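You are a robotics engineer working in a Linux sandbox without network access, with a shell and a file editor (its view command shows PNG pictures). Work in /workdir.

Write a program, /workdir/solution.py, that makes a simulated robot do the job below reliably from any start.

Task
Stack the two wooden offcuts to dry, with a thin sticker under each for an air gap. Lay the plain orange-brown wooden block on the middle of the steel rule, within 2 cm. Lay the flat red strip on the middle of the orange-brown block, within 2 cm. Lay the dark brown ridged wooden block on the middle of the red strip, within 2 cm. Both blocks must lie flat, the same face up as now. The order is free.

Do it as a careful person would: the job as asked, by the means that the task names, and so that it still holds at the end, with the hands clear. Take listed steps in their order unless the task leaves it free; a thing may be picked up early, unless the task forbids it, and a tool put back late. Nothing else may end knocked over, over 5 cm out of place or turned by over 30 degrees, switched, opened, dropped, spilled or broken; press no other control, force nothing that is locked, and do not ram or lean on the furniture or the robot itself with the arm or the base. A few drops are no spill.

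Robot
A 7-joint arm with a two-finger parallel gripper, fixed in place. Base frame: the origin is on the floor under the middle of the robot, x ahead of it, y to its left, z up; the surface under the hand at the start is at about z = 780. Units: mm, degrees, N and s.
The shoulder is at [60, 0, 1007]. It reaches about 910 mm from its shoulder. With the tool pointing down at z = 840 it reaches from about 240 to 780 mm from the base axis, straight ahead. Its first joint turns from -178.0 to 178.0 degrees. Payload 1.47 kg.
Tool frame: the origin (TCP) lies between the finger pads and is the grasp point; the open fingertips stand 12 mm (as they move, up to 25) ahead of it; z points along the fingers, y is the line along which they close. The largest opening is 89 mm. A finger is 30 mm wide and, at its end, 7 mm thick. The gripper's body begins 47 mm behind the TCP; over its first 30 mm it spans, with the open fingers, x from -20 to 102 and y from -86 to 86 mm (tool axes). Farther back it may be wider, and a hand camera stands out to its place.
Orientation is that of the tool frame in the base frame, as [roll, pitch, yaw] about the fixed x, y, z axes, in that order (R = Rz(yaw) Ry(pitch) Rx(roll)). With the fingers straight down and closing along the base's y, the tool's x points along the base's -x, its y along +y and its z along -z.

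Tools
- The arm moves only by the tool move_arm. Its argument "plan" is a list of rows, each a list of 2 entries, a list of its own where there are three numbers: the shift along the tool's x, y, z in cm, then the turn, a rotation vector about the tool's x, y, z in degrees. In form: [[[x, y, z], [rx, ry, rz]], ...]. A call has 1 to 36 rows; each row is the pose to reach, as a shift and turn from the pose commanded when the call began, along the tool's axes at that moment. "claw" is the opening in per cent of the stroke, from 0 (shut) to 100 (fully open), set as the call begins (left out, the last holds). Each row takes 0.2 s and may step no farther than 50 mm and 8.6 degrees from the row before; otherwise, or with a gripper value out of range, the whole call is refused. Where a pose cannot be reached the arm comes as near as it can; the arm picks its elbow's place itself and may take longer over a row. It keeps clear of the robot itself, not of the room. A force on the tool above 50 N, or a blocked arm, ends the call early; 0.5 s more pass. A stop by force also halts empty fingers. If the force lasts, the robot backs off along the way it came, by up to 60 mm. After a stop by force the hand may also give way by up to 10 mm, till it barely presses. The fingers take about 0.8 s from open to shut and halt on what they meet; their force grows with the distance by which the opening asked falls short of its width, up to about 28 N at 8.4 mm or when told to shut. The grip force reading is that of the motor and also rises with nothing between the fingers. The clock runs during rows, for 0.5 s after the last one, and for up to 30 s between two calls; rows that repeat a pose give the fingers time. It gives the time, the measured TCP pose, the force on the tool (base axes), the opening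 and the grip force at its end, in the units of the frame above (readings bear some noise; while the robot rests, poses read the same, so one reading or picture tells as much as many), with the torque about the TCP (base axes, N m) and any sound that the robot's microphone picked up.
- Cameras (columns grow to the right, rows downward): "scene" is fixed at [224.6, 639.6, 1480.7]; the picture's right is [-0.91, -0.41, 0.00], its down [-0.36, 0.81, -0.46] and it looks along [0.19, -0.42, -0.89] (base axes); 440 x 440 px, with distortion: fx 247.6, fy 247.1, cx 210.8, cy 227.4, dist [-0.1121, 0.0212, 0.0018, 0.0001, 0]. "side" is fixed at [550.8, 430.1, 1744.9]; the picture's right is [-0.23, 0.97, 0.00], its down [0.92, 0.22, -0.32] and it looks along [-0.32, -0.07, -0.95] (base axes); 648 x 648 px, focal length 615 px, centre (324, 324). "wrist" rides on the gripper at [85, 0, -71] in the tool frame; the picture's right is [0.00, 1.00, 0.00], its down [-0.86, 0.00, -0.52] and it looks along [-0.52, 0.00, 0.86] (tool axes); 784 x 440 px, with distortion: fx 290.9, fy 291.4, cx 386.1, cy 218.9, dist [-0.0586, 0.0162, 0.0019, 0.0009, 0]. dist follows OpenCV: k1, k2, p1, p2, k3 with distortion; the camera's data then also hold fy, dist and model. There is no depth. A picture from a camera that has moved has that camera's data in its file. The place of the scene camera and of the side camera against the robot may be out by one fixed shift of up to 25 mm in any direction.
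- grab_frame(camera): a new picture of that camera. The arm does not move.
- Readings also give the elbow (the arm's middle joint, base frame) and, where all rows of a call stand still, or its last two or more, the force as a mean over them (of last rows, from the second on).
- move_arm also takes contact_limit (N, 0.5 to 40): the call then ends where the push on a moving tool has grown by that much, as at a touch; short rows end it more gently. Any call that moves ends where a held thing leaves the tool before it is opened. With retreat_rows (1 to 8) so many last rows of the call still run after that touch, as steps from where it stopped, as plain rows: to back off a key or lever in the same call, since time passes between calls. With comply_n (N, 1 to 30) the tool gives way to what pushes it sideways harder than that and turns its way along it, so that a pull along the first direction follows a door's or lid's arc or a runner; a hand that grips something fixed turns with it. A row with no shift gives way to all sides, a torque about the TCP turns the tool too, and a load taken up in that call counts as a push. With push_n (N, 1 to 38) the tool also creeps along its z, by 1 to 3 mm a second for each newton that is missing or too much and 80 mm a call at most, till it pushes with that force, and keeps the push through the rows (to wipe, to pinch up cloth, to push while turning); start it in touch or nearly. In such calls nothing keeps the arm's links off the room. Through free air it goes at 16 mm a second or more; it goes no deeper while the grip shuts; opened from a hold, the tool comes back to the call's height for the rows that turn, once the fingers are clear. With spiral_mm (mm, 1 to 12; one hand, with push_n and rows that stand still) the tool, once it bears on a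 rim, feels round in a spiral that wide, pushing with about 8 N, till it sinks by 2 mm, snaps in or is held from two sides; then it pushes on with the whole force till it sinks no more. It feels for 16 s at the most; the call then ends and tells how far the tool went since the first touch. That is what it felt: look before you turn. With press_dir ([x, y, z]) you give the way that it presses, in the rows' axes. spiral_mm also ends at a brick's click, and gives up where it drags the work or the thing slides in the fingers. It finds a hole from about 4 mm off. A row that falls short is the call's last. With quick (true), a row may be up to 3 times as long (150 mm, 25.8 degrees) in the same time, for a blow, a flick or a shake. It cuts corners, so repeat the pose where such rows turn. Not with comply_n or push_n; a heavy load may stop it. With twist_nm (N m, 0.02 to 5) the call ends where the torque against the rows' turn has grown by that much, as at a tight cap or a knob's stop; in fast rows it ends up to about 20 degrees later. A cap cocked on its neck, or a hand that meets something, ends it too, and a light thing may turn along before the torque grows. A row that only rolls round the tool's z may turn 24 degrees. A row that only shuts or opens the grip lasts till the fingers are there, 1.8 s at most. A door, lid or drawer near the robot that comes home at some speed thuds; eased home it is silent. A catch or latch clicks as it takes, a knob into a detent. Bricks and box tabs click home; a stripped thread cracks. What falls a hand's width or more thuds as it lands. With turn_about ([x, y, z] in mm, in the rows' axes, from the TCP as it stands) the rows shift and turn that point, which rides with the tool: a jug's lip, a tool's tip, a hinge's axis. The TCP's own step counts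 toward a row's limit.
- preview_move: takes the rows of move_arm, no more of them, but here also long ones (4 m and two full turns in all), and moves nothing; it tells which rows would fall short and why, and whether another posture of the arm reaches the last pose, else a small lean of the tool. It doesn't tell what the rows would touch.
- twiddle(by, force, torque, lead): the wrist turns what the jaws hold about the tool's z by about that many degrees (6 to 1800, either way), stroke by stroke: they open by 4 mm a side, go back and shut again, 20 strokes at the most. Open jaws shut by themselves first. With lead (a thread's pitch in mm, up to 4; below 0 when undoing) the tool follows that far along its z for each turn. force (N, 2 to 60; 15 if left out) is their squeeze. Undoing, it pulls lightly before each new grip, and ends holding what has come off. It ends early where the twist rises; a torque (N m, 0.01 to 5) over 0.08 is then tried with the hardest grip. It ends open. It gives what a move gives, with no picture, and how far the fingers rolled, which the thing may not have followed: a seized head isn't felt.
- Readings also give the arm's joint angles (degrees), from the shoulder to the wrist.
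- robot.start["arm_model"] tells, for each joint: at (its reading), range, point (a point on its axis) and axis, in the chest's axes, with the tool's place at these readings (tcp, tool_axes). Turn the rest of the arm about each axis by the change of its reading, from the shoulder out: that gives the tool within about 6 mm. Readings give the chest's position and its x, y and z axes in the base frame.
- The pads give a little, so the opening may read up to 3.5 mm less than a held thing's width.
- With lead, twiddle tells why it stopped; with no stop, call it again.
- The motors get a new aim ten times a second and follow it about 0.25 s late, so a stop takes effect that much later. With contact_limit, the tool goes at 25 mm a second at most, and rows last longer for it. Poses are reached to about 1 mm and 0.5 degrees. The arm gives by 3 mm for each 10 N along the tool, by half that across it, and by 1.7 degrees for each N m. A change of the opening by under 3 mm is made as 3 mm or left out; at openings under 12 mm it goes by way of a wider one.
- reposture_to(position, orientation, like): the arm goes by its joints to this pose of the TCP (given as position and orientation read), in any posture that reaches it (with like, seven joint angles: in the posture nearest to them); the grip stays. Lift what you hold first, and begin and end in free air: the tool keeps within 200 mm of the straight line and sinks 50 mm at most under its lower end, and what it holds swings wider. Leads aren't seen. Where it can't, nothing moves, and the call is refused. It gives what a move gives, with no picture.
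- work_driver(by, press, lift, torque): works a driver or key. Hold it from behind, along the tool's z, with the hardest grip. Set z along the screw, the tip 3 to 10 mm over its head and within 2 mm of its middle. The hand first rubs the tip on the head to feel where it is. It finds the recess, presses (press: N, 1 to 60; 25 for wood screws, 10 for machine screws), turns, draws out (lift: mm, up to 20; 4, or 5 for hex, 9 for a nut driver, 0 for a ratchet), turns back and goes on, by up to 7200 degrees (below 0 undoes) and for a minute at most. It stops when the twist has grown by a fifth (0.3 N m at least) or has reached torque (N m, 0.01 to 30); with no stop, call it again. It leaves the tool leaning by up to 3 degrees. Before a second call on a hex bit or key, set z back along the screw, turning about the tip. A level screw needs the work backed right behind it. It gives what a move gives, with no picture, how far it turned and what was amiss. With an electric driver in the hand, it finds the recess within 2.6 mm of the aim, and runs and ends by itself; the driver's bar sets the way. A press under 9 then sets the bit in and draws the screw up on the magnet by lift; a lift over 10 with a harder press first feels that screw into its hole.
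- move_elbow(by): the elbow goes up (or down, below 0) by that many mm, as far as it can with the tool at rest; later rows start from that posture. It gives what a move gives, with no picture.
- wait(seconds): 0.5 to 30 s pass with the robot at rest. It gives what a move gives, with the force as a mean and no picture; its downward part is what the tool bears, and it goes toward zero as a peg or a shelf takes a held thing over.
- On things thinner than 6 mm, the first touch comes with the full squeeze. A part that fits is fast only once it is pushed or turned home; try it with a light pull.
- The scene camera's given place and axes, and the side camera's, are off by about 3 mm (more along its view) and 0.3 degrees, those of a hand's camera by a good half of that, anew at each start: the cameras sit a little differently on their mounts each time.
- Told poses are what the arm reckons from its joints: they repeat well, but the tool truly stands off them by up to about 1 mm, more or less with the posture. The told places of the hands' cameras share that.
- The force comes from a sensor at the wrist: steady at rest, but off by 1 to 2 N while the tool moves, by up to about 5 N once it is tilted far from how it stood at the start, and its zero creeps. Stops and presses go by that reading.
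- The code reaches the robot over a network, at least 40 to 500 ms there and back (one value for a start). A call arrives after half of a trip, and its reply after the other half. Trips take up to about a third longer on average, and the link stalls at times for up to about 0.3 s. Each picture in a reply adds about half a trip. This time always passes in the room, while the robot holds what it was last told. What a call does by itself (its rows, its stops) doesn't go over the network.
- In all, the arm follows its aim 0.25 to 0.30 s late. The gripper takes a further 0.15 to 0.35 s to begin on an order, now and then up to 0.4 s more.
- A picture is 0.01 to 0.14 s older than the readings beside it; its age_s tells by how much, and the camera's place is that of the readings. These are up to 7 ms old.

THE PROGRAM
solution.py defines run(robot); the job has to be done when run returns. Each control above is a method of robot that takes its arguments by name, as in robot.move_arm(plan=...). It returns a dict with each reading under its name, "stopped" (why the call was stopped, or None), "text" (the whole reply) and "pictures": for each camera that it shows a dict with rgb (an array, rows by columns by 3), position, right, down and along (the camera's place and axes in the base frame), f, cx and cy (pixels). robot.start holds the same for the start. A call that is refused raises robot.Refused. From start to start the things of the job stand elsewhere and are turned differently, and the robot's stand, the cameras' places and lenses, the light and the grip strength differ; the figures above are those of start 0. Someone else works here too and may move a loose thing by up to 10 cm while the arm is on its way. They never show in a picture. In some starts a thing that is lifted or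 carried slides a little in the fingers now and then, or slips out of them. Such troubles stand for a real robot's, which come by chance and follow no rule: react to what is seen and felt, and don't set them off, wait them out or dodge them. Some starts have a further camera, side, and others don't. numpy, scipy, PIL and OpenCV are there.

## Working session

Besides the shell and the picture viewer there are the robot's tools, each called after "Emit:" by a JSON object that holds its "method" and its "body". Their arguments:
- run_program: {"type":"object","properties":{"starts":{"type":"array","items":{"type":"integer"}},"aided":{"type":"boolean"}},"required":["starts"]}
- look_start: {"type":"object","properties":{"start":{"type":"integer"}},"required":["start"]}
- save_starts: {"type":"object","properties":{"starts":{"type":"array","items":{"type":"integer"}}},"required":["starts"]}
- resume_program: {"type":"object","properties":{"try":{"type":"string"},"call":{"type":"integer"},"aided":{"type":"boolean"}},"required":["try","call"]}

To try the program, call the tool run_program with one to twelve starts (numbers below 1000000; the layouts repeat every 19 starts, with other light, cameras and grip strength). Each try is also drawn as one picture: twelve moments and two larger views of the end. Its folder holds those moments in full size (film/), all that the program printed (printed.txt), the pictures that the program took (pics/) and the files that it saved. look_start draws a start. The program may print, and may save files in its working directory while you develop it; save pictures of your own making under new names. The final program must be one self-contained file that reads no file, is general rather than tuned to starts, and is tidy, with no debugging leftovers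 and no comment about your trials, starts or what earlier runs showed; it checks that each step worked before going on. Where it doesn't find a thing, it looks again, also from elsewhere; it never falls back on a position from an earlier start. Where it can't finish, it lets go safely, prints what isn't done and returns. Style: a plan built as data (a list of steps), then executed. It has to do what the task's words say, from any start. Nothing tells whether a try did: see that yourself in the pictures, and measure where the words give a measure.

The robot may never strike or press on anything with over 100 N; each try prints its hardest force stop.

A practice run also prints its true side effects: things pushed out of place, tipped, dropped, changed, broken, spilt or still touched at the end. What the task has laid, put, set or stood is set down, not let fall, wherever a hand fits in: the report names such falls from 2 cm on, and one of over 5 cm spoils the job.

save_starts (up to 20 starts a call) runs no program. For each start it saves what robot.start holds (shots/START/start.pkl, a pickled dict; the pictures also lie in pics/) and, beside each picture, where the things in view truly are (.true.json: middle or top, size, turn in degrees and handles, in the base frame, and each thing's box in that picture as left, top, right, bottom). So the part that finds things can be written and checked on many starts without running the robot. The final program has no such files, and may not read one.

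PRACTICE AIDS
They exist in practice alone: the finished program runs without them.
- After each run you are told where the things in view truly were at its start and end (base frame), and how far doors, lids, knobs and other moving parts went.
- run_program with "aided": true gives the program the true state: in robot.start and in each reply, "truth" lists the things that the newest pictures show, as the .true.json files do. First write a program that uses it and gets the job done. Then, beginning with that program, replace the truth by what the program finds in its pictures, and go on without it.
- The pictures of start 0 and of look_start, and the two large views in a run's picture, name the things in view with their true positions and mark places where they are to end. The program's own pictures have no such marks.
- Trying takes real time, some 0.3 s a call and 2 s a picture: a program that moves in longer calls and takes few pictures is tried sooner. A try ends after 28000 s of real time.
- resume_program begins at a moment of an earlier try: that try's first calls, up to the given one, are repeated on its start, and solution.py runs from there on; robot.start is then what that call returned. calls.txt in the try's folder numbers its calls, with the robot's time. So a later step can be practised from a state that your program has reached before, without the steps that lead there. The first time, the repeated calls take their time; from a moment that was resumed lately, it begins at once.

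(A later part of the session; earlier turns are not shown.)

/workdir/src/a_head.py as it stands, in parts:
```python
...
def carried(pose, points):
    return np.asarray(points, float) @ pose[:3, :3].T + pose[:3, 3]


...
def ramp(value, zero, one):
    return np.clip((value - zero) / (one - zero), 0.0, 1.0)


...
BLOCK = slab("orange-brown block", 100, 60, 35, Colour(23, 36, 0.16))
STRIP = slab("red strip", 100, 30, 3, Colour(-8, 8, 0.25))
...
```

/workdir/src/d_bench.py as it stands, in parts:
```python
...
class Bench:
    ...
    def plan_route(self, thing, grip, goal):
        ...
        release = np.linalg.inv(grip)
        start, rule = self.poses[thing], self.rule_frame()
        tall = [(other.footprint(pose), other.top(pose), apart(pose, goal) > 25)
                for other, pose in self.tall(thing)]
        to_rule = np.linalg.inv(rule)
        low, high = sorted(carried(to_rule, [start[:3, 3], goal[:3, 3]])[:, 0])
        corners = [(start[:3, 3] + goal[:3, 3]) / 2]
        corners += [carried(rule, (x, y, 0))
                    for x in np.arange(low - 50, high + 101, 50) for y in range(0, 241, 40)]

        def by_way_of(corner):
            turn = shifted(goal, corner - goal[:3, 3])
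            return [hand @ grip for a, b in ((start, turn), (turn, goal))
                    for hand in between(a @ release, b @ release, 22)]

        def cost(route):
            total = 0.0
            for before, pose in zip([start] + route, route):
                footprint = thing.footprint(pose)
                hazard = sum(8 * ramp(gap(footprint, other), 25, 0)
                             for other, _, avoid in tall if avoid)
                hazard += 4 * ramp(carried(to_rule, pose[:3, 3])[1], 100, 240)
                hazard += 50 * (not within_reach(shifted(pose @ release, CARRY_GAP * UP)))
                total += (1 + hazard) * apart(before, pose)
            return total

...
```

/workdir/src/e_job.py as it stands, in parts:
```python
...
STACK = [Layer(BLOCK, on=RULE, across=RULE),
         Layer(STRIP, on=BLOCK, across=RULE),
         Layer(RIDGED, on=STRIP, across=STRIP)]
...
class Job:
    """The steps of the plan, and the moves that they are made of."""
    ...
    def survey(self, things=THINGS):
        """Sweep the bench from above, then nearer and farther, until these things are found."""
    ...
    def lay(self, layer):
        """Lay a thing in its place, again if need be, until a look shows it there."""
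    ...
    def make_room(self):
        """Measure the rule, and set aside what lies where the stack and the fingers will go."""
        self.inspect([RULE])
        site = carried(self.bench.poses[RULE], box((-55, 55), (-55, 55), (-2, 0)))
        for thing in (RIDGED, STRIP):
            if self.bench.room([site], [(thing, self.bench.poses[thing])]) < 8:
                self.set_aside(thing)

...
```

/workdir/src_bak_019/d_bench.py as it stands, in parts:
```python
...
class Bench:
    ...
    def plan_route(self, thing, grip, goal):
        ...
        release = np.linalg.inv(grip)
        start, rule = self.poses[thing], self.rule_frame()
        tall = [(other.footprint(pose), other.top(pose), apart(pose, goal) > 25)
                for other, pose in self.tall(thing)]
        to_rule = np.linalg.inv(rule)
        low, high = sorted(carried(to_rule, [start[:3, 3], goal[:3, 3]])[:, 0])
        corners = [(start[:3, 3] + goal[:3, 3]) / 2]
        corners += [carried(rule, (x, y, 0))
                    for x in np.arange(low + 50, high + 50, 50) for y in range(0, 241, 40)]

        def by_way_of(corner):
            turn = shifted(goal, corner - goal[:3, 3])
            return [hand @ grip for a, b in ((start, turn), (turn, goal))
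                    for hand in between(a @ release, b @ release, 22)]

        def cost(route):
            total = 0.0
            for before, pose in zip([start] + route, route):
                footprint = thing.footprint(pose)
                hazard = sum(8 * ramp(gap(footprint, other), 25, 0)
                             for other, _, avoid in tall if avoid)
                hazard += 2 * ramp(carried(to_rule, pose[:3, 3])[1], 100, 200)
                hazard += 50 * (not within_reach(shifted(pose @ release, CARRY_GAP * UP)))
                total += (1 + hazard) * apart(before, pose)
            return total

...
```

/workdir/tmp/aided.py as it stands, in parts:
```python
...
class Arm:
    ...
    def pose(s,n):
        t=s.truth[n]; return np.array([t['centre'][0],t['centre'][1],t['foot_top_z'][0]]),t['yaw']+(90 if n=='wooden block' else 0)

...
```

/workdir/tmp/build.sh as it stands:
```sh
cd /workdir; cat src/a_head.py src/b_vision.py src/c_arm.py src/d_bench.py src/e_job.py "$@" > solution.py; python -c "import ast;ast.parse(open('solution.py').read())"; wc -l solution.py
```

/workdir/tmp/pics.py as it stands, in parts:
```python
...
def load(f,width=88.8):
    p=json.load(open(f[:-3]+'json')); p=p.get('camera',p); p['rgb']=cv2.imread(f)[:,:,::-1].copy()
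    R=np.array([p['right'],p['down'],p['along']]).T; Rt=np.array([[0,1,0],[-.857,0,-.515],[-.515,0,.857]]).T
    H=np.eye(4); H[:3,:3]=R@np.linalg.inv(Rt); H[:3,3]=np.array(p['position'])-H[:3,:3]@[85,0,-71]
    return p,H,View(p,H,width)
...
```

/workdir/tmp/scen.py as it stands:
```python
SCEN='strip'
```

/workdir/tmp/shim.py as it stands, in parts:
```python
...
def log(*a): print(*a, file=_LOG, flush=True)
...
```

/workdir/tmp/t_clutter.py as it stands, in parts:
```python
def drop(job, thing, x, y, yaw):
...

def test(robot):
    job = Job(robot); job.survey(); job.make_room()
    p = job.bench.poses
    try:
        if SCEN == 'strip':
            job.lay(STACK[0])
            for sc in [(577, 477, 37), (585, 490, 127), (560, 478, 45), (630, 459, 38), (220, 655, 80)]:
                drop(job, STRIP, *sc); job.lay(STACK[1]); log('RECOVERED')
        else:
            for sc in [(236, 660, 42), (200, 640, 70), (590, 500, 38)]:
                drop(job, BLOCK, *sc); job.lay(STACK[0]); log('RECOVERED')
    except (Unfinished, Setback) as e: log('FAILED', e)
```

View /workdir/tmp/a.png

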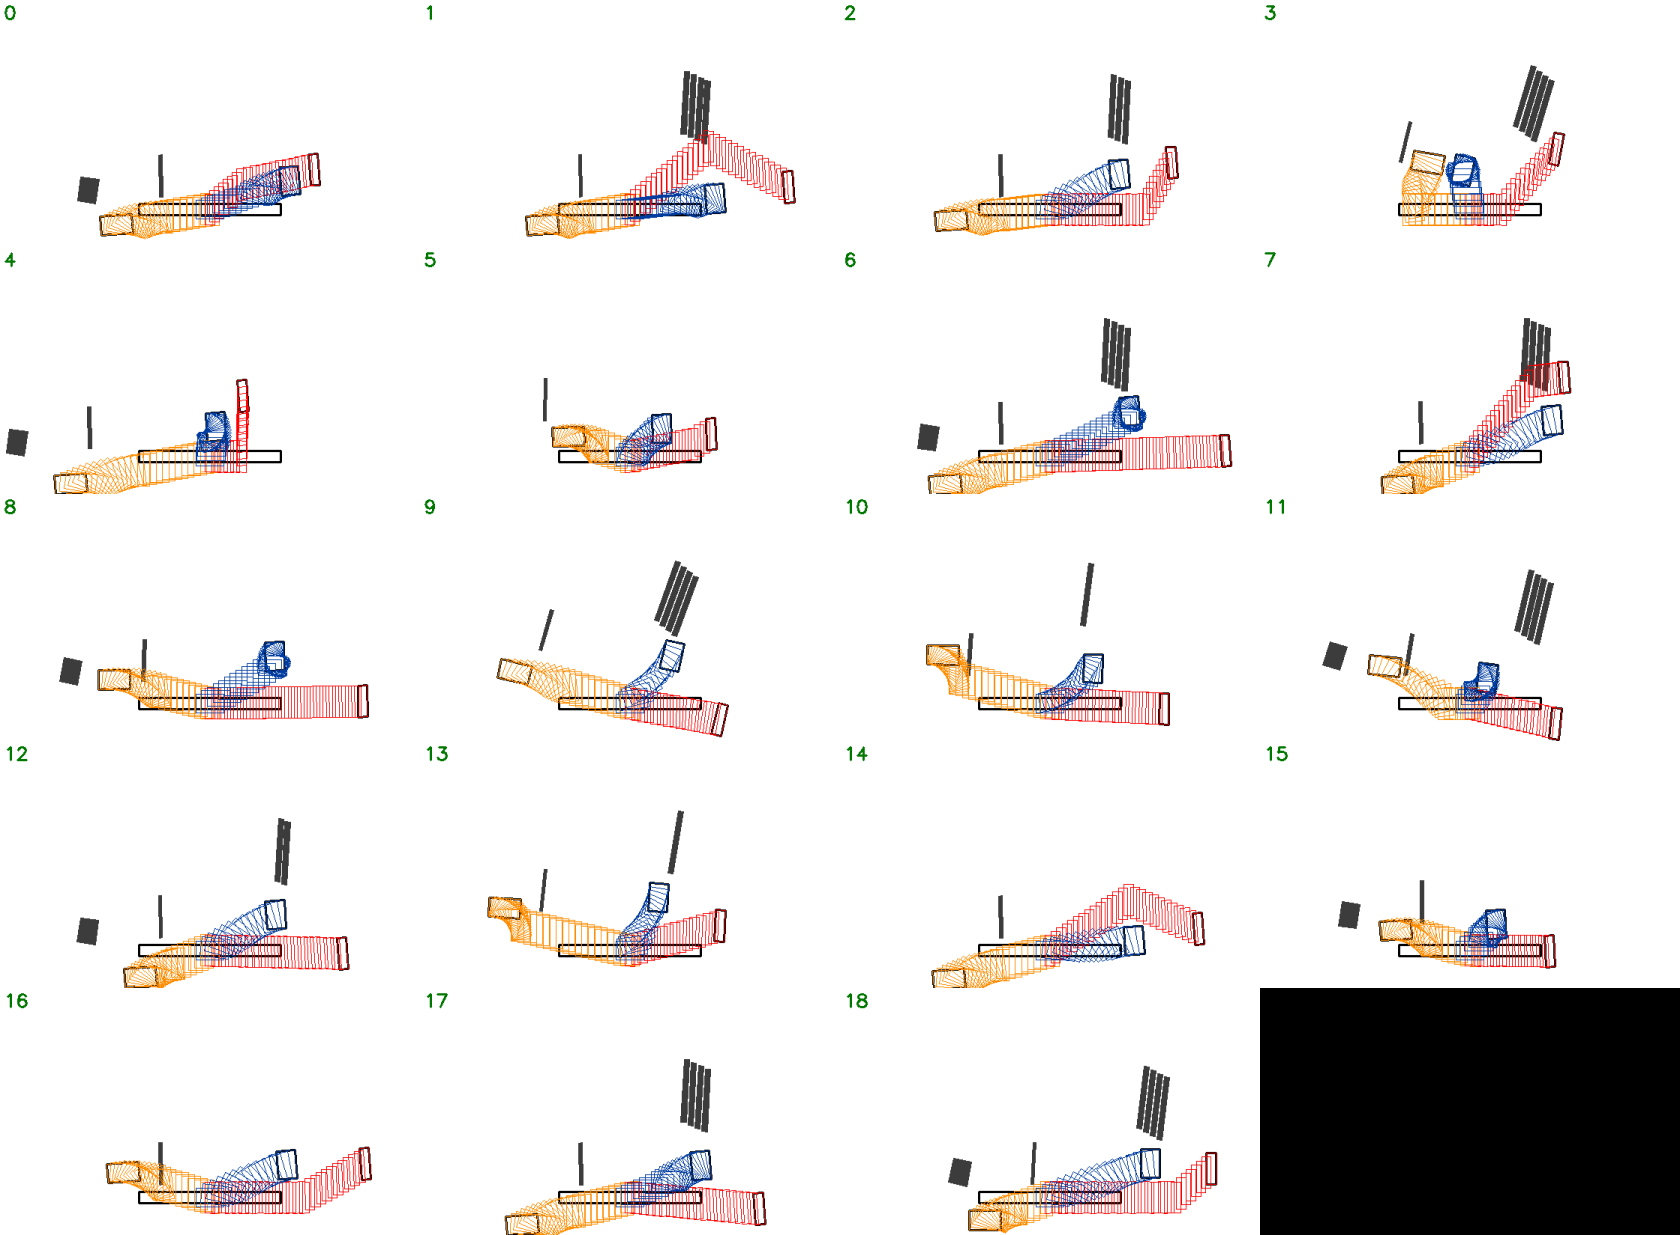

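```bash
cd /workdir && python - <<'E'
def sub(f,a,b):
    s=open(f).read(); assert s.count(a)==1,(f,a,s.count(a)); open(f,'w').write(s.replace(a,b))
B='src/d_bench.py'
sub(B,'''for x in np.arange(low - 50, high + 101, 50) for y''','''for x in np.arange(low + 50, high + 50, 50) for y''')
sub(B,'''hazard += 4 * ramp(carried(to_rule, pose[:3, 3])[1], 100, 240)''','''hazard += 2 * ramp(carried(to_rule, pose[:3, 3])[1], 100, 200)''')
s=open('tmp/t_clutter.py').read()
a=s.index('def test')
s=s[:a]+'''def test(robot):
    job = Job(robot); job.survey(); job.make_room()
    kind, scs = SCEN(robot.start)
    try:
        if kind == 'strip': job.lay(STACK[0])
        for sc in scs:
            drop(job, STRIP if kind == 'strip' else BLOCK, *sc); job.lay(STACK[kind == 'strip']); log('RECOVERED')
    except (Unfinished, Setback) as e: log('FAILED', e)
'''
open('tmp/t_clutter.py','w').write(s)
E
python - <<'E'
import pickle
for n in (7,26,45,64,83): pass
import glob
for d in sorted(glob.glob('/workdir/shots/*')):
    n=int(d.split('/')[-1])
    if n%19==7: s=pickle.load(open(d+'/start.pkl','rb')); print(n,s['position'],s['pictures']['wrist']['f'])
E
```

```text
102 [133.8, 489.6, 1098.5] 290.9
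121 [394.0, 221.6, 1090.8] 290.9
140 [260.6, 348.1, 1067.2] 290.9
159 [439.1, 172.4, 1004.0] 290.9
7 [302.7, 433.5, 1010.5] 290.9
```

```bash
cd /workdir && cat > tmp/scen.py <<'E'
def SCEN(start):
    return {303: ('strip', [(577, 477, 37), (555, 482, 43), (600, 455, 43)]),
            134: ('strip', [(590, 468, 43), (565, 488, 43), (535, 488, 43), (220, 655, 60)]),
            394: ('block', [(205, 640, 42), (195, 660, 50), (215, 625, 60)]),
            261: ('block', [(185, 630, 90), (222, 655, 70), (175, 610, 42)])}[round(start['position'][0])]
E
sh tmp/build.sh tmp/shim.py tmp/scen.py tmp/t_clutter.py
```

```text
1236 solution.py
```

Emit:
{"method": "run_program", "body": {"starts": [7,102,121,140], "aided": true}}

```text
start 7: the program ran to its end; ended at 351 s after 200 calls; force stops 0; side effects: none; picture: runs/021_start7/film.png
truly, at the start (base frame, mm): wooden block middle [33.0, 597.0, 797.0], turned 45.0 degrees; steel rule middle [252.0, 484.0, 781.0], turned -49.0 degrees; insulation strip middle [638.0, 423.0, 781.0], turned 45.0 degrees; tag stand middle [510.0, 363.0, 795.0], turned 45.0 degrees; marker pen middle [231.0, 672.0, 785.0], turned 42.0 degrees; charger lead middle [465.0, 685.0, 785.0]; black cable cutting middle [637.0, 527.0, 788.0], turned 38.0 degrees; black cable cutting middle [630.0, 550.0, 788.0], turned 38.0 degrees; black cable cutting middle [645.0, 504.0, 788.0], turned 38.0 degrees; black cable cutting middle [623.0, 574.0, 788.0], turned 38.0 degrees; bent wire middle [585.0, 725.0, 795.0], turned 45.0 degrees
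truly, at the end (base frame, mm): wooden block middle [247.0, 488.0, 799.0], turned -50.0 degrees; steel rule middle [253.0, 484.0, 781.0], turned -49.0 degrees; insulation strip middle [247.0, 490.0, 818.0], turned 41.0 degrees; tag stand middle [510.0, 363.0, 795.0], turned 45.0 degrees; marker pen middle [231.0, 672.0, 785.0], turned 42.0 degrees; charger lead middle [465.0, 685.0, 785.0]; black cable cutting middle [623.0, 574.0, 788.0], turned 38.0 degrees; black cable cutting middle [630.0, 550.0, 788.0], turned 38.0 degrees; hand micrometer middle [45.0, 815.0, 788.0], turned 33.0 degrees; black cable cutting middle [637.0, 527.0, 788.0], turned 38.0 degrees; bent wire middle [585.0, 725.0, 795.0], turned 45.0 degrees; black cable cutting middle [644.0, 506.0, 788.0], turned 37.0 degrees
truly, parts that move: hand micrometer thimble turns from 0 (shut) to 360 (open) degrees: -0 at the start, -0 to -0 on the way, -0 at the end; register cupboard left door turns from 0 (shut) to 105 (open) degrees: 0 at the start, 0 to 0 on the way, 0 at the end; register cupboard right door turns from 0 (shut) to 105 (open) degrees: 0 at the start, 0 to 0 on the way, 0 at the end
Trying again: the orange-brown block was no longer where it had been.
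Trying again: the fingers missed the red strip.

start 102: the program ran to its end; ended at 391 s after 243 calls; force stops 0; side effects: marker pen was pushed out of place; picture: runs/021_start102/film.png
truly, at the start (base frame, mm): wooden block middle [33.0, 597.0, 797.0], turned 45.0 degrees; steel rule middle [252.0, 484.0, 781.0], turned -49.0 degrees; insulation strip middle [638.0, 423.0, 781.0], turned 45.0 degrees; tag stand middle [510.0, 363.0, 795.0], turned 45.0 degrees; marker pen middle [231.0, 672.0, 785.0], turned 42.0 degrees
truly, at the end (base frame, mm): wooden block middle [255.0, 486.0, 799.0], turned -50.0 degrees; steel rule middle [253.0, 484.0, 781.0], turned -49.0 degrees; insulation strip middle [253.0, 487.0, 818.0], turned 40.0 degrees; tag stand middle [510.0, 363.0, 795.0], turned 45.0 degrees; marker pen middle [267.0, 494.0, 825.0], turned 37.0 degrees; charger lead middle [465.0, 685.0, 785.0]; black cable cutting middle [624.0, 574.0, 788.0], turned 38.0 degrees; black cable cutting middle [632.0, 551.0, 788.0], turned 38.0 degrees; hand micrometer middle [45.0, 815.0, 788.0], turned 33.0 degrees; bent wire middle [585.0, 725.0, 795.0], turned 45.0 degrees; black cable cutting middle [639.0, 527.0, 788.0], turned 38.0 degrees; black cable cutting middle [645.0, 504.0, 788.0], turned 38.0 degrees
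truly, parts that move: hand micrometer thimble turns from 0 (shut) to 360 (open) degrees: -0 at the start, -0 to -0 on the way, -0 at the end
Trying again: the fingers met something beside the red strip.
Trying again: the fingers met something beside the red strip.
Trying again: the fingers met something beside the red strip.
Trying again: the fingers met something beside the red strip.
Trying again: the fingers missed the red strip.

start 121: the program ran to its end; ended at 214 s after 136 calls; force stops 0; side effects: none; picture: runs/021_start121/film.png
truly, at the start (base frame, mm): wooden block middle [33.0, 597.0, 797.0], turned 45.0 degrees; steel rule middle [252.0, 484.0, 781.0], turned -49.0 degrees; insulation strip middle [638.0, 423.0, 781.0], turned 45.0 degrees; tag stand middle [510.0, 363.0, 795.0], turned 45.0 degrees
truly, at the end (base frame, mm): wooden block middle [253.0, 486.0, 799.0], turned -49.0 degrees; steel rule middle [253.0, 484.0, 781.0], turned -49.0 degrees; insulation strip middle [638.0, 423.0, 781.0], turned 45.0 degrees; tag stand middle [510.0, 363.0, 795.0], turned 45.0 degrees; marker pen middle [230.0, 674.0, 785.0], turned 41.0 degrees; charger lead middle [465.0, 685.0, 785.0]; black cable cutting middle [623.0, 574.0, 788.0], turned 38.0 degrees; black cable cutting middle [630.0, 550.0, 788.0], turned 38.0 degrees; hand micrometer middle [45.0, 815.0, 788.0], turned 33.0 degrees; black cable cutting middle [637.0, 527.0, 788.0], turned 38.0 degrees; bent wire middle [585.0, 725.0, 795.0], turned 45.0 degrees; black cable cutting middle [645.0, 504.0, 788.0], turned 38.0 degrees
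truly, parts that move: hand micrometer thimble turns from 0 (shut) to 360 (open) degrees: -0 at the start, -0 to -0 on the way, -0 at the end
Trying again: the orange-brown block was no longer where it had been.
Trying again: a move was stopped in row 5: the held thing left the tool.

start 140: the program ran to its end; ended at 169 s after 112 calls; force stops 0; side effects: none; picture: runs/021_start140/film.png
truly, at the start (base frame, mm): wooden block middle [33.0, 597.0, 797.0], turned 45.0 degrees; steel rule middle [252.0, 484.0, 781.0], turned -49.0 degrees; insulation strip middle [638.0, 423.0, 781.0], turned 45.0 degrees; tag stand middle [510.0, 363.0, 795.0], turned 45.0 degrees; marker pen middle [231.0, 672.0, 785.0], turned 42.0 degrees
truly, at the end (base frame, mm): wooden block middle [256.0, 483.0, 799.0], turned -49.0 degrees; steel rule middle [252.0, 484.0, 781.0], turned -49.0 degrees; insulation strip middle [638.0, 423.0, 781.0], turned 45.0 degrees; tag stand middle [510.0, 363.0, 795.0], turned 45.0 degrees; marker pen middle [231.0, 672.0, 785.0], turned 42.0 degrees; charger lead middle [465.0, 685.0, 785.0]; black cable cutting middle [623.0, 574.0, 788.0], turned 38.0 degrees; black cable cutting middle [630.0, 550.0, 788.0], turned 38.0 degrees; black cable cutting middle [637.0, 527.0, 788.0], turned 38.0 degrees; bent wire middle [585.0, 725.0, 795.0], turned 45.0 degrees; black cable cutting middle [645.0, 504.0, 788.0], turned 38.0 degrees; hand micrometer middle [45.0, 815.0, 788.0], turned 33.0 degrees
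truly, parts that move: hand micrometer thimble turns from 0 (shut) to 360 (open) degrees: -0 at the start, -0 to -0 on the way, -0 at the end; register cupboard right door turns from 0 (shut) to 105 (open) degrees: 0 at the start, 0 to 0 on the way, 0 at the end
Trying again: the orange-brown block was no longer where it had been.
```

```bash
cd /workdir && for d in runs/021_*; do echo == $d; grep -n "DROP\|RECOV\|FAILED\|^!!" $d/log.txt | cut -c1-140 | head -24; done
```

```text
== runs/021_start102
82:DROP red strip 590 468 43 -> [591.0, 466.0, 797.0] yaw 44.0 tilt 0
137:RECOVERED
165:DROP red strip 565 488 43 -> [562.0, 492.0, 797.0] yaw 41.0 tilt 0
222:RECOVERED
252:DROP red strip 535 488 43 -> [521.0, 492.0, 784.0] yaw 85.0 tilt 4
268:!! pick Setback('the fingers met something beside the red strip')
291:!! pick Setback('the fingers met something beside the red strip')
345:RECOVERED
373:DROP red strip 220 655 60 -> [235.0, 644.0, 781.0] yaw 43.0 tilt 0
389:!! pick Setback('the fingers met something beside the red strip')
406:!! pick Setback('the fingers met something beside the red strip')
425:!! pick Setback('the fingers missed the red strip')
475:RECOVERED
== runs/021_start121
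61:DROP orange-brown block 205 640 42 -> [218.0, 633.0, 804.0] yaw -48.0 tilt 14
103:RECOVERED
128:DROP orange-brown block 195 660 50 -> [179.0, 662.0, 804.0] yaw -43.0 tilt 11
140:!! pick Setback('the orange-brown block was no longer where it had been')
166:!! carry Setback('a move was stopped in row 5: the held thing left the tool')
212:RECOVERED
238:DROP orange-brown block 215 625 60 -> [225.0, 620.0, 803.0] yaw -35.0 tilt 8
280:RECOVERED
== runs/021_start140
39:DROP orange-brown block 185 630 90 -> [184.0, 628.0, 808.0] yaw -5.0 tilt 2
51:!! pick Setback('the orange-brown block was no longer where it had been')
95:RECOVERED
120:DROP orange-brown block 222 655 70 -> [230.0, 649.0, 806.0] yaw -20.0 tilt 10
163:RECOVERED
188:DROP orange-brown block 175 610 42 -> [171.0, 606.0, 805.0] yaw -48.0 tilt 9
235:RECOVERED
== runs/021_start7
27:!! pick Setback('the orange-brown block was no longer where it had been')
126:DROP red strip 577 477 37 -> [577.0, 478.0, 797.0] yaw 37.0 tilt 0
176:RECOVERED
216:!! pick Setback('there was no room for the fingers beside the red strip')
245:DROP red strip 555 482 43 -> [543.0, 480.0, 794.0] yaw 44.0 tilt 15
302:RECOVERED
330:DROP red strip 600 455 43 -> [619.0, 434.0, 781.0] yaw 48.0 tilt 180
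347:!! pick Setback('the fingers missed the red strip')
400:RECOVERED
```

```bash
cd /workdir && sed -n 140,228p runs/021_start7/log.txt | cut -c1-170; echo ....; sed -n 330,356p runs/021_start7/log.txt | cut -c1-170
```

```text
    130.3 move 13 {'contact_limit': 3.0} [542.8, 454.8, 818.5] [179, -1, 37] w 46.1 Fz 0.2 stopped in row 11: the force on the tool changed b 
    131.6 move 2 {} [542.6, 454.7, 820.3] [179, -1, 37] w 46.1 Fz -0.4  
      truth insulation strip [575.0, 480.0, 798.0] 38.0 0
    133.2 move 1 {'claw': 0.0} [542.6, 454.6, 820.4] [179, -1, 37] w 30.0 Fz -0.3  
   snap 21
   see_held [39.4, -2.5, 27.3] h0.0 t0.1 -> [39.4, -2.5, 27.3] h0.0 t0.1 (0.0s)
carry red strip
   plan_route 216,241,28 184,223,42 158,191,28 131,159,28 104,127,28 78,95,49 51,63,49 24,31,49 -1,0,49 (0.4s)
      truth insulation strip [575.0, 479.0, 813.0] 38.0 0
    135.4 move 2 {} [542.0, 454.5, 835.6] [179, -1, 37] w 30.0 Fz -0.3  
   snap 22
   see_held [39.7, -2.4, 27.3] h-0.0 t0.2 -> [40.3, 0.1, 27.8] h-0.0 t0.4 (0.0s)
      truth insulation strip [395.0, 489.0, 812.0] 41.0 1
    138.8 move 10 {} [364.5, 462.2, 835.1] [-180, 0, 41] w 30.0 Fz -0.6  
   snap 23
   see_held [39.7, -2.5, 27.3] h-0.0 t0.1 -> [40.3, 0.0, 27.8] h-0.0 t0.4 (0.0s)
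      truth insulation strip [249.0, 486.0, 833.0] 41.0 1
    141.9 move 8 {} [218.5, 459.1, 855.8] [-180, 0, 41] w 30.0 Fz -0.6  
   snap 24
   see_held [40.1, -2.4, 27.7] h-0.0 t0.2 -> [40.7, 0.1, 28.2] h-0.0 t0.8 (0.0s)
   see orange-brown block [248.7, 486.0, 782.0] h41.0 t0.0 sup 0.89 sh 0.61 False (0.0s)
set_down
      truth insulation strip [249.0, 486.0, 819.0] 41.0 1
    145.8 move 12 {'contact_limit': 3.0} [218.3, 459.1, 841.3] [-180, 0, 41] w 30.0 Fz 0.2 stopped in row 12: the force on the tool changed b 
let_go
      truth wooden block [250.0, 485.0, 799.0] -48.0 0
    147.2 move 1 {'claw': 47.2} [218.3, 459.1, 841.2] [-180, 0, 41] w 42.0 Fz -0.3  
    148.8 move 3 {} [218.3, 459.4, 864.8] [-180, 0, 41] w 42.0 Fz -0.5  
    150.6 move 1 {'claw': 100.0} [218.3, 459.4, 864.7] [-180, 0, 41] w 88.8 Fz -0.4  
inspect red strip orange-brown block
    152.7 move 6 {} [250.8, 485.2, 972.7] [180, 0, 41] w 88.8 Fz -0.5  
   snap 25
   see dark ridged block [506.5, 364.7, 780.0] h44.7 t0.0 sup 0.76 sh 0.39 False (0.0s)
   see red strip [247.3, 487.2, 817.0] h41.1 t0.0 sup 1.00 sh 1.00 True (0.0s)
   see orange-brown block [248.7, 486.3, 782.0] h41.8 t0.0 sup 0.96 sh 0.83 True (0.0s)
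   see steel rule [250.7, 485.1, 780.0] h130.7 t0.0 sup 1.00 sh 0.84 True (0.0s)
RECOVERED
locate red strip
    155.2 move 5 {} [246.7, 486.9, 899.2] [180, 0, 41] w 88.8 Fz -0.3  
   snap 26
   see red strip [248.0, 487.4, 817.0] h41.2 t0.0 sup 1.00 sh 1.00 True (0.0s)
pick red strip
   choose_grasp [248.0, 487.4, 835.7] h41.2 t0.0 open 46.0 room 100.0 (0.0s)
    157.5 move 1 {'claw': 51.7} [246.7, 487.0, 899.4] [180, 0, 41] w 46.1 Fz -0.2  
    159.1 move 4 {} [248.4, 487.4, 882.0] [180, 0, 41] w 46.1 Fz -0.4  
    162.5 move 13 {'contact_limit': 3.0} [248.1, 487.5, 857.8] [-180, 0, 42] w 46.1 Fz -0.1  
   snap 27
   see red strip [248.2, 487.8, 817.0] h41.2 t0.0 sup 1.00 sh 1.00 True (0.0s)
    164.4 move 2 {} [248.0, 487.4, 858.1] [180, 0, 41] w 46.1 Fz -0.2  
    167.8 move 13 {'contact_limit': 3.0} [248.2, 488.0, 840.1] [-180, 0, 41] w 46.1 Fz 0.3 stopped in row 13: the force on the tool changed b 
    169.1 move 2 {} [248.1, 487.8, 841.1] [-180, 0, 41] w 46.1 Fz -0.3  
      truth wooden block [248.0, 488.0, 799.0] -48.0 0
      truth insulation strip [248.0, 488.0, 818.0] 41.0 0
    170.7 move 1 {'claw': 0.0} [248.3, 487.9, 841.6] [-180, 0, 41] w 30.0 Fz -0.2  
   snap 28
   see_held [-3.3, -2.3, 28.8] h-0.0 t0.3 -> [-3.3, -2.3, 28.8] h-0.0 t0.3 (0.0s)
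   plan_route -3,0,49 36,0,49 76,0,49 104,19,28 122,57,28 139,95,28 157,133,28 174,171,42 192,209,42 (0.4s)
      truth insulation strip [289.0, 448.0, 783.0] 34.0 0
    173.3 move 19 {} [284.9, 447.4, 854.5] [-180, 0, 42] w 0.0 Fz 0.1 stopped in row 4: the held thing left the tool; th 
drop setback a move was stopped in row 4: the held thing left the tool
let_go
    174.6 move 2 {} [285.0, 447.6, 861.7] [-180, 0, 42] w 0.0 Fz -0.5  
    176.6 move 1 {'claw': 100.0} [285.0, 447.6, 861.6] [-180, 0, 42] w 88.8 Fz -0.4  
locate red strip
    178.3 move 4 {} [285.1, 447.3, 865.3] [-180, 0, 42] w 88.8 Fz -0.2  
   snap 29
   see red strip [288.0, 449.4, 782.0] h33.7 t0.0 sup 1.00 sh 1.00 True (0.0s)
pick red strip
   choose_grasp [329.6, 477.1, 800.7] h33.7 t0.0 open 46.0 room -10.6 (0.1s)
slide_free red strip
    181.2 move 1 {'claw': 0.0} [285.2, 447.2, 865.3] [-180, 0, 42] w 0.0 Fz -0.3  
    183.0 move 5 {} [287.6, 450.1, 849.4] [-180, 0, 34] w 0.0 Fz -0.4  
    187.3 move 18 {'contact_limit': 3.0} [287.8, 449.2, 808.9] [-180, 0, 34] w 0.0 Fz 0.3 stopped in row 17: the force on the tool changed b 
      truth insulation strip [342.0, 483.0, 782.0] 34.0 1
    191.3 move 16 {'push_n': 4} [346.5, 487.7, 808.0] [-180, 0, 33] w 0.0 Fz 3.3  
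    192.9 move 4 {} [346.1, 487.7, 861.0] [-180, 0, 34] w 0.0 Fz -0.4  
!! pick Setback('there was no room for the fingers beside the red strip')
drop setback there was no room for the fingers beside the red strip
    195.0 move 1 {'claw': 100.0} [346.0, 487.8, 860.8] [-180, 0, 34] w 88.8 Fz -0.4  
locate red strip
    196.7 move 4 {} [346.1, 487.9, 865.1] [-180, 0, 34] w 88.8 Fz -0.5  
   snap 30
   see red strip [341.3, 485.1, 780.0] h34.1 t0.0 sup 1.00 sh 1.00 True (0.0s)
pick red strip
   choose_grasp [345.4, 487.9, 798.7] h34.1 t0.0 open 46.0 room 8.4 (0.1s)
    199.3 move 1 {'claw': 51.7} [346.1, 487.8, 865.0] [-180, 0, 34] w 45.6 Fz -0.5  
    200.9 move 4 {} [345.3, 488.0, 844.7] [180, 0, 34] w 45.6 Fz -0.3  
    204.4 move 13 {'contact_limit': 3.0} [345.7, 488.2, 820.2] [180, 0, 34] w 45.6 Fz -0.2  
   snap 31
....
DROP red strip 600 455 43 -> [619.0, 434.0, 781.0] yaw 48.0 tilt 180
lay red strip
locate red strip
    292.9 move 4 {} [595.2, 450.4, 862.3] [-180, -5, 43] w 88.8 Fz -0.3  
   snap 46
   see red strip [617.1, 435.4, 780.0] h47.9 t0.0 sup 1.00 sh 1.00 True (0.3s)
pick red strip
   choose_grasp [616.5, 434.7, 799.2] h47.9 t2.0 open 46.0 room 64.9 (0.2s)
    295.8 move 1 {'claw': 51.7} [595.2, 450.4, 862.2] [-180, -5, 43] w 46.1 Fz -0.5  
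    297.4 move 4 {} [616.6, 434.2, 845.8] [-180, -2, 48] w 46.1 Fz -0.5  
    300.9 move 13 {'contact_limit': 3.0} [616.6, 435.5, 820.6] [-180, -2, 48] w 46.1 Fz -0.2  
   snap 47
   see red strip [617.5, 435.3, 780.0] h47.8 t0.0 sup 1.00 sh 1.00 True (0.0s)
    302.7 move 2 {} [617.2, 434.5, 821.1] [-180, -2, 48] w 46.1 Fz -0.5  
    305.1 move 13 {'contact_limit': 3.0} [617.4, 434.2, 811.0] [-180, -2, 48] w 46.1 Fz 0.0 stopped in row 8: the force on the tool changed by 
    306.8 move 1 {'claw': 0.0} [616.2, 434.4, 811.4] [-180, -2, 48] w 0.0 Fz -0.3  
    308.4 move 1 {'claw': 51.7} [616.2, 434.4, 811.5] [-180, -2, 48] w 46.1 Fz -0.5  
!! pick Setback('the fingers missed the red strip')
    310.1 move 4 {} [616.2, 435.2, 862.0] [-180, -2, 48] w 46.1 Fz -0.7  
    312.4 move 1 {'claw': 100.0} [616.3, 435.0, 861.6] [-180, -2, 48] w 88.3 Fz -0.7  
locate red strip
    314.0 move 4 {} [613.0, 429.3, 862.3] [180, -5, 48] w 88.3 Fz -0.8  
   snap 48
   see red strip [617.3, 434.8, 780.0] h47.8 t0.0 sup 1.00 sh 1.00 True (0.0s)
pick red strip
   choose_grasp [590.4, 405.2, 798.7] h47.8 t0.0 open 46.0 room 26.2 (0.1s)
    316.6 move 1 {'claw': 51.7} [613.1, 429.4, 862.5] [180, -5, 48] w 45.6 Fz -0.6  
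```

```bash
cd /workdir && sh tmp/build.sh && awk 'length>100' solution.py; grep -n "leaning" solution.py; diff src_bak_019/e_job.py src/e_job.py | head -80; python -m pyflakes solution.py 2>/dev/null | head
```

```text
1159 solution.py
371:        """Fit the thing leaning on something or lying on something low, not flat on the bench."""
12c12,15
< ATTEMPTS = 16
---
> SWEEPS = ((470, 25), (430, 15), (540, 40))   # the hand's distance from the shoulder, and its lean
> SWEEP_TURNS = (0, 40, -40, 80, -80)
> GRASP_SHARES = (0, -0.8, 0.8, -0.4, 0.4)     # places along a thing, tried in turn while grasps fail
> ATTEMPTS = 20
36c39
<         """Sweep the bench from above until each of these things has been seen in full."""
---
>         """Sweep the bench from above, then nearer and farther, until these things are found."""
38,40c41
<         views = [(turn, reach, lean) for reach, lean in ((470, 25), (540, 40))
<                  for turn in (0, 40, -40, 80, -80)]
<         for turn, reach, lean in views:
---
>         for (reach, lean), turn in itertools.product(SWEEPS, SWEEP_TURNS):
43c44,45
<             if not wanted or (lean > 25 and all(found.support > SEEN for found in best.values())):
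---
>             swept = (reach, lean) != SWEEPS[0]
>             if not wanted or (swept and all(best[thing].support > 0.85 for thing in wanted)):
57c59
<                     if found.shown > 0.35 and apart(found.pose, frame(SHOULDER)) < ARM_LENGTH:
---
>                     if found.shown > 0.25 and apart(found.pose, frame(SHOULDER)) < ARM_LENGTH:
141,142c143,148
<         grasp = bench.choose_grasp(thing, favourite=(0, 20, -20)[self.misses % 3])
<         if grasp.room < 2 and thing.thin and tilt_of(bench.poses[thing]) < 4:
---
>         # What props a strip up may be in the fingers' way, so its near end is tried first.
>         turn = self.misses + (thing.thin and bench.is_propped(thing))
>         grasp = bench.choose_grasp(thing, GRASP_SHARES[int(turn) % len(GRASP_SHARES)])
>         cramped = grasp.room < 2 or self.misses >= len(GRASP_SHARES)
>         if cramped and thing.thin and tilt_of(bench.poses[thing]) < 4:
>             self.misses = 0
149a156
>             self.misses += 1
271c278
<                     + min(behind, 0) - np.linalg.norm(way) / 20)
---
>                     + min(behind, 0) - max(behind - 120, 0) / 10 - np.linalg.norm(way) / 20)
```

Emit:
{"method": "run_program", "body": {"starts": [1014,1020]}}

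```text
start 1014: the program ran to its end; ended at 132 s after 83 calls; force stops 0; side effects: none; picture: runs/022_start1014/film.png
truly, at the start (base frame, mm): wooden block middle [33.0, 597.0, 797.0], turned 45.0 degrees; steel rule middle [252.0, 484.0, 781.0], turned -49.0 degrees; insulation strip middle [638.0, 423.0, 781.0], turned 45.0 degrees; tag stand middle [510.0, 363.0, 795.0], turned 45.0 degrees; marker pen middle [231.0, 672.0, 785.0], turned 42.0 degrees
truly, at the end (base frame, mm): wooden block middle [253.0, 485.0, 799.0], turned -49.0 degrees; steel rule middle [252.0, 484.0, 781.0], turned -49.0 degrees; insulation strip middle [253.0, 489.0, 818.0], turned 40.0 degrees; tag stand middle [249.0, 492.0, 834.0], turned 130.0 degrees; marker pen middle [231.0, 672.0, 785.0], turned 42.0 degrees; charger lead middle [465.0, 685.0, 785.0]; black cable cutting middle [623.0, 574.0, 788.0], turned 38.0 degrees; black cable cutting middle [630.0, 550.0, 788.0], turned 38.0 degrees; hand micrometer middle [45.0, 815.0, 788.0], turned 33.0 degrees; black cable cutting middle [637.0, 527.0, 788.0], turned 38.0 degrees; bent wire middle [585.0, 725.0, 795.0], turned 45.0 degrees; black cable cutting middle [645.0, 504.0, 788.0], turned 38.0 degrees
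truly, parts that move: hand micrometer thimble turns from 0 (shut) to 360 (open) degrees: -0 at the start, -0 to -0 on the way, -0 at the end; register cupboard key turns from 0 (shut) to 90 (open) degrees: -0 at the start, -0 to -0 on the way, -0 at the end; register cupboard right door turns from 0 (shut) to 105 (open) degrees: 0 at the start, 0 to 0 on the way, 0 at the end; stationery cupboard left door turns from 0 (shut) to 105 (open) degrees: 0 at the start, 0 to 0 on the way, 0 at the end
Trying again: a move was stopped in row 5: the held thing left the tool.
The stack is built.

start 1020: the program ran to its end; ended at 132 s after 71 calls; force stops 0; side effects: none; picture: runs/022_start1020/film.png
truly, at the start (base frame, mm): wooden block middle [137.0, 676.0, 797.0], turned 45.0 degrees; steel rule middle [342.0, 310.0, 781.0], turned -42.0 degrees; insulation strip middle [607.0, 177.0, 781.0], turned 45.0 degrees; tag stand middle [521.0, 375.0, 795.0], turned 45.0 degrees
truly, at the end (base frame, mm): wooden block middle [341.0, 309.0, 799.0], turned -42.0 degrees; steel rule middle [342.0, 310.0, 781.0], turned -42.0 degrees; insulation strip middle [342.0, 309.0, 818.0], turned 47.0 degrees; tag stand middle [343.0, 308.0, 834.0], turned -43.0 degrees; marker pen middle [266.0, 637.0, 785.0], turned 42.0 degrees; black cable cutting middle [680.0, 469.0, 788.0], turned 38.0 degrees; charger lead middle [501.0, 649.0, 785.0]; black cable cutting middle [673.0, 491.0, 788.0], turned 38.0 degrees; black cable cutting middle [666.0, 515.0, 788.0], turned 38.0 degrees; black cable cutting middle [659.0, 538.0, 788.0], turned 38.0 degrees
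truly, parts that move: hand micrometer thimble turns from 0 (shut) to 360 (open) degrees: -0 at the start, -0 to -0 on the way, -0 at the end; register cupboard key turns from 0 (shut) to 90 (open) degrees: -0 at the start, -0 to -0 on the way, -0 at the end; stationery cupboard left door turns from 0 (shut) to 105 (open) degrees: 0 at the start, 0 to 0 on the way, 0 at the end
The stack is built.
```

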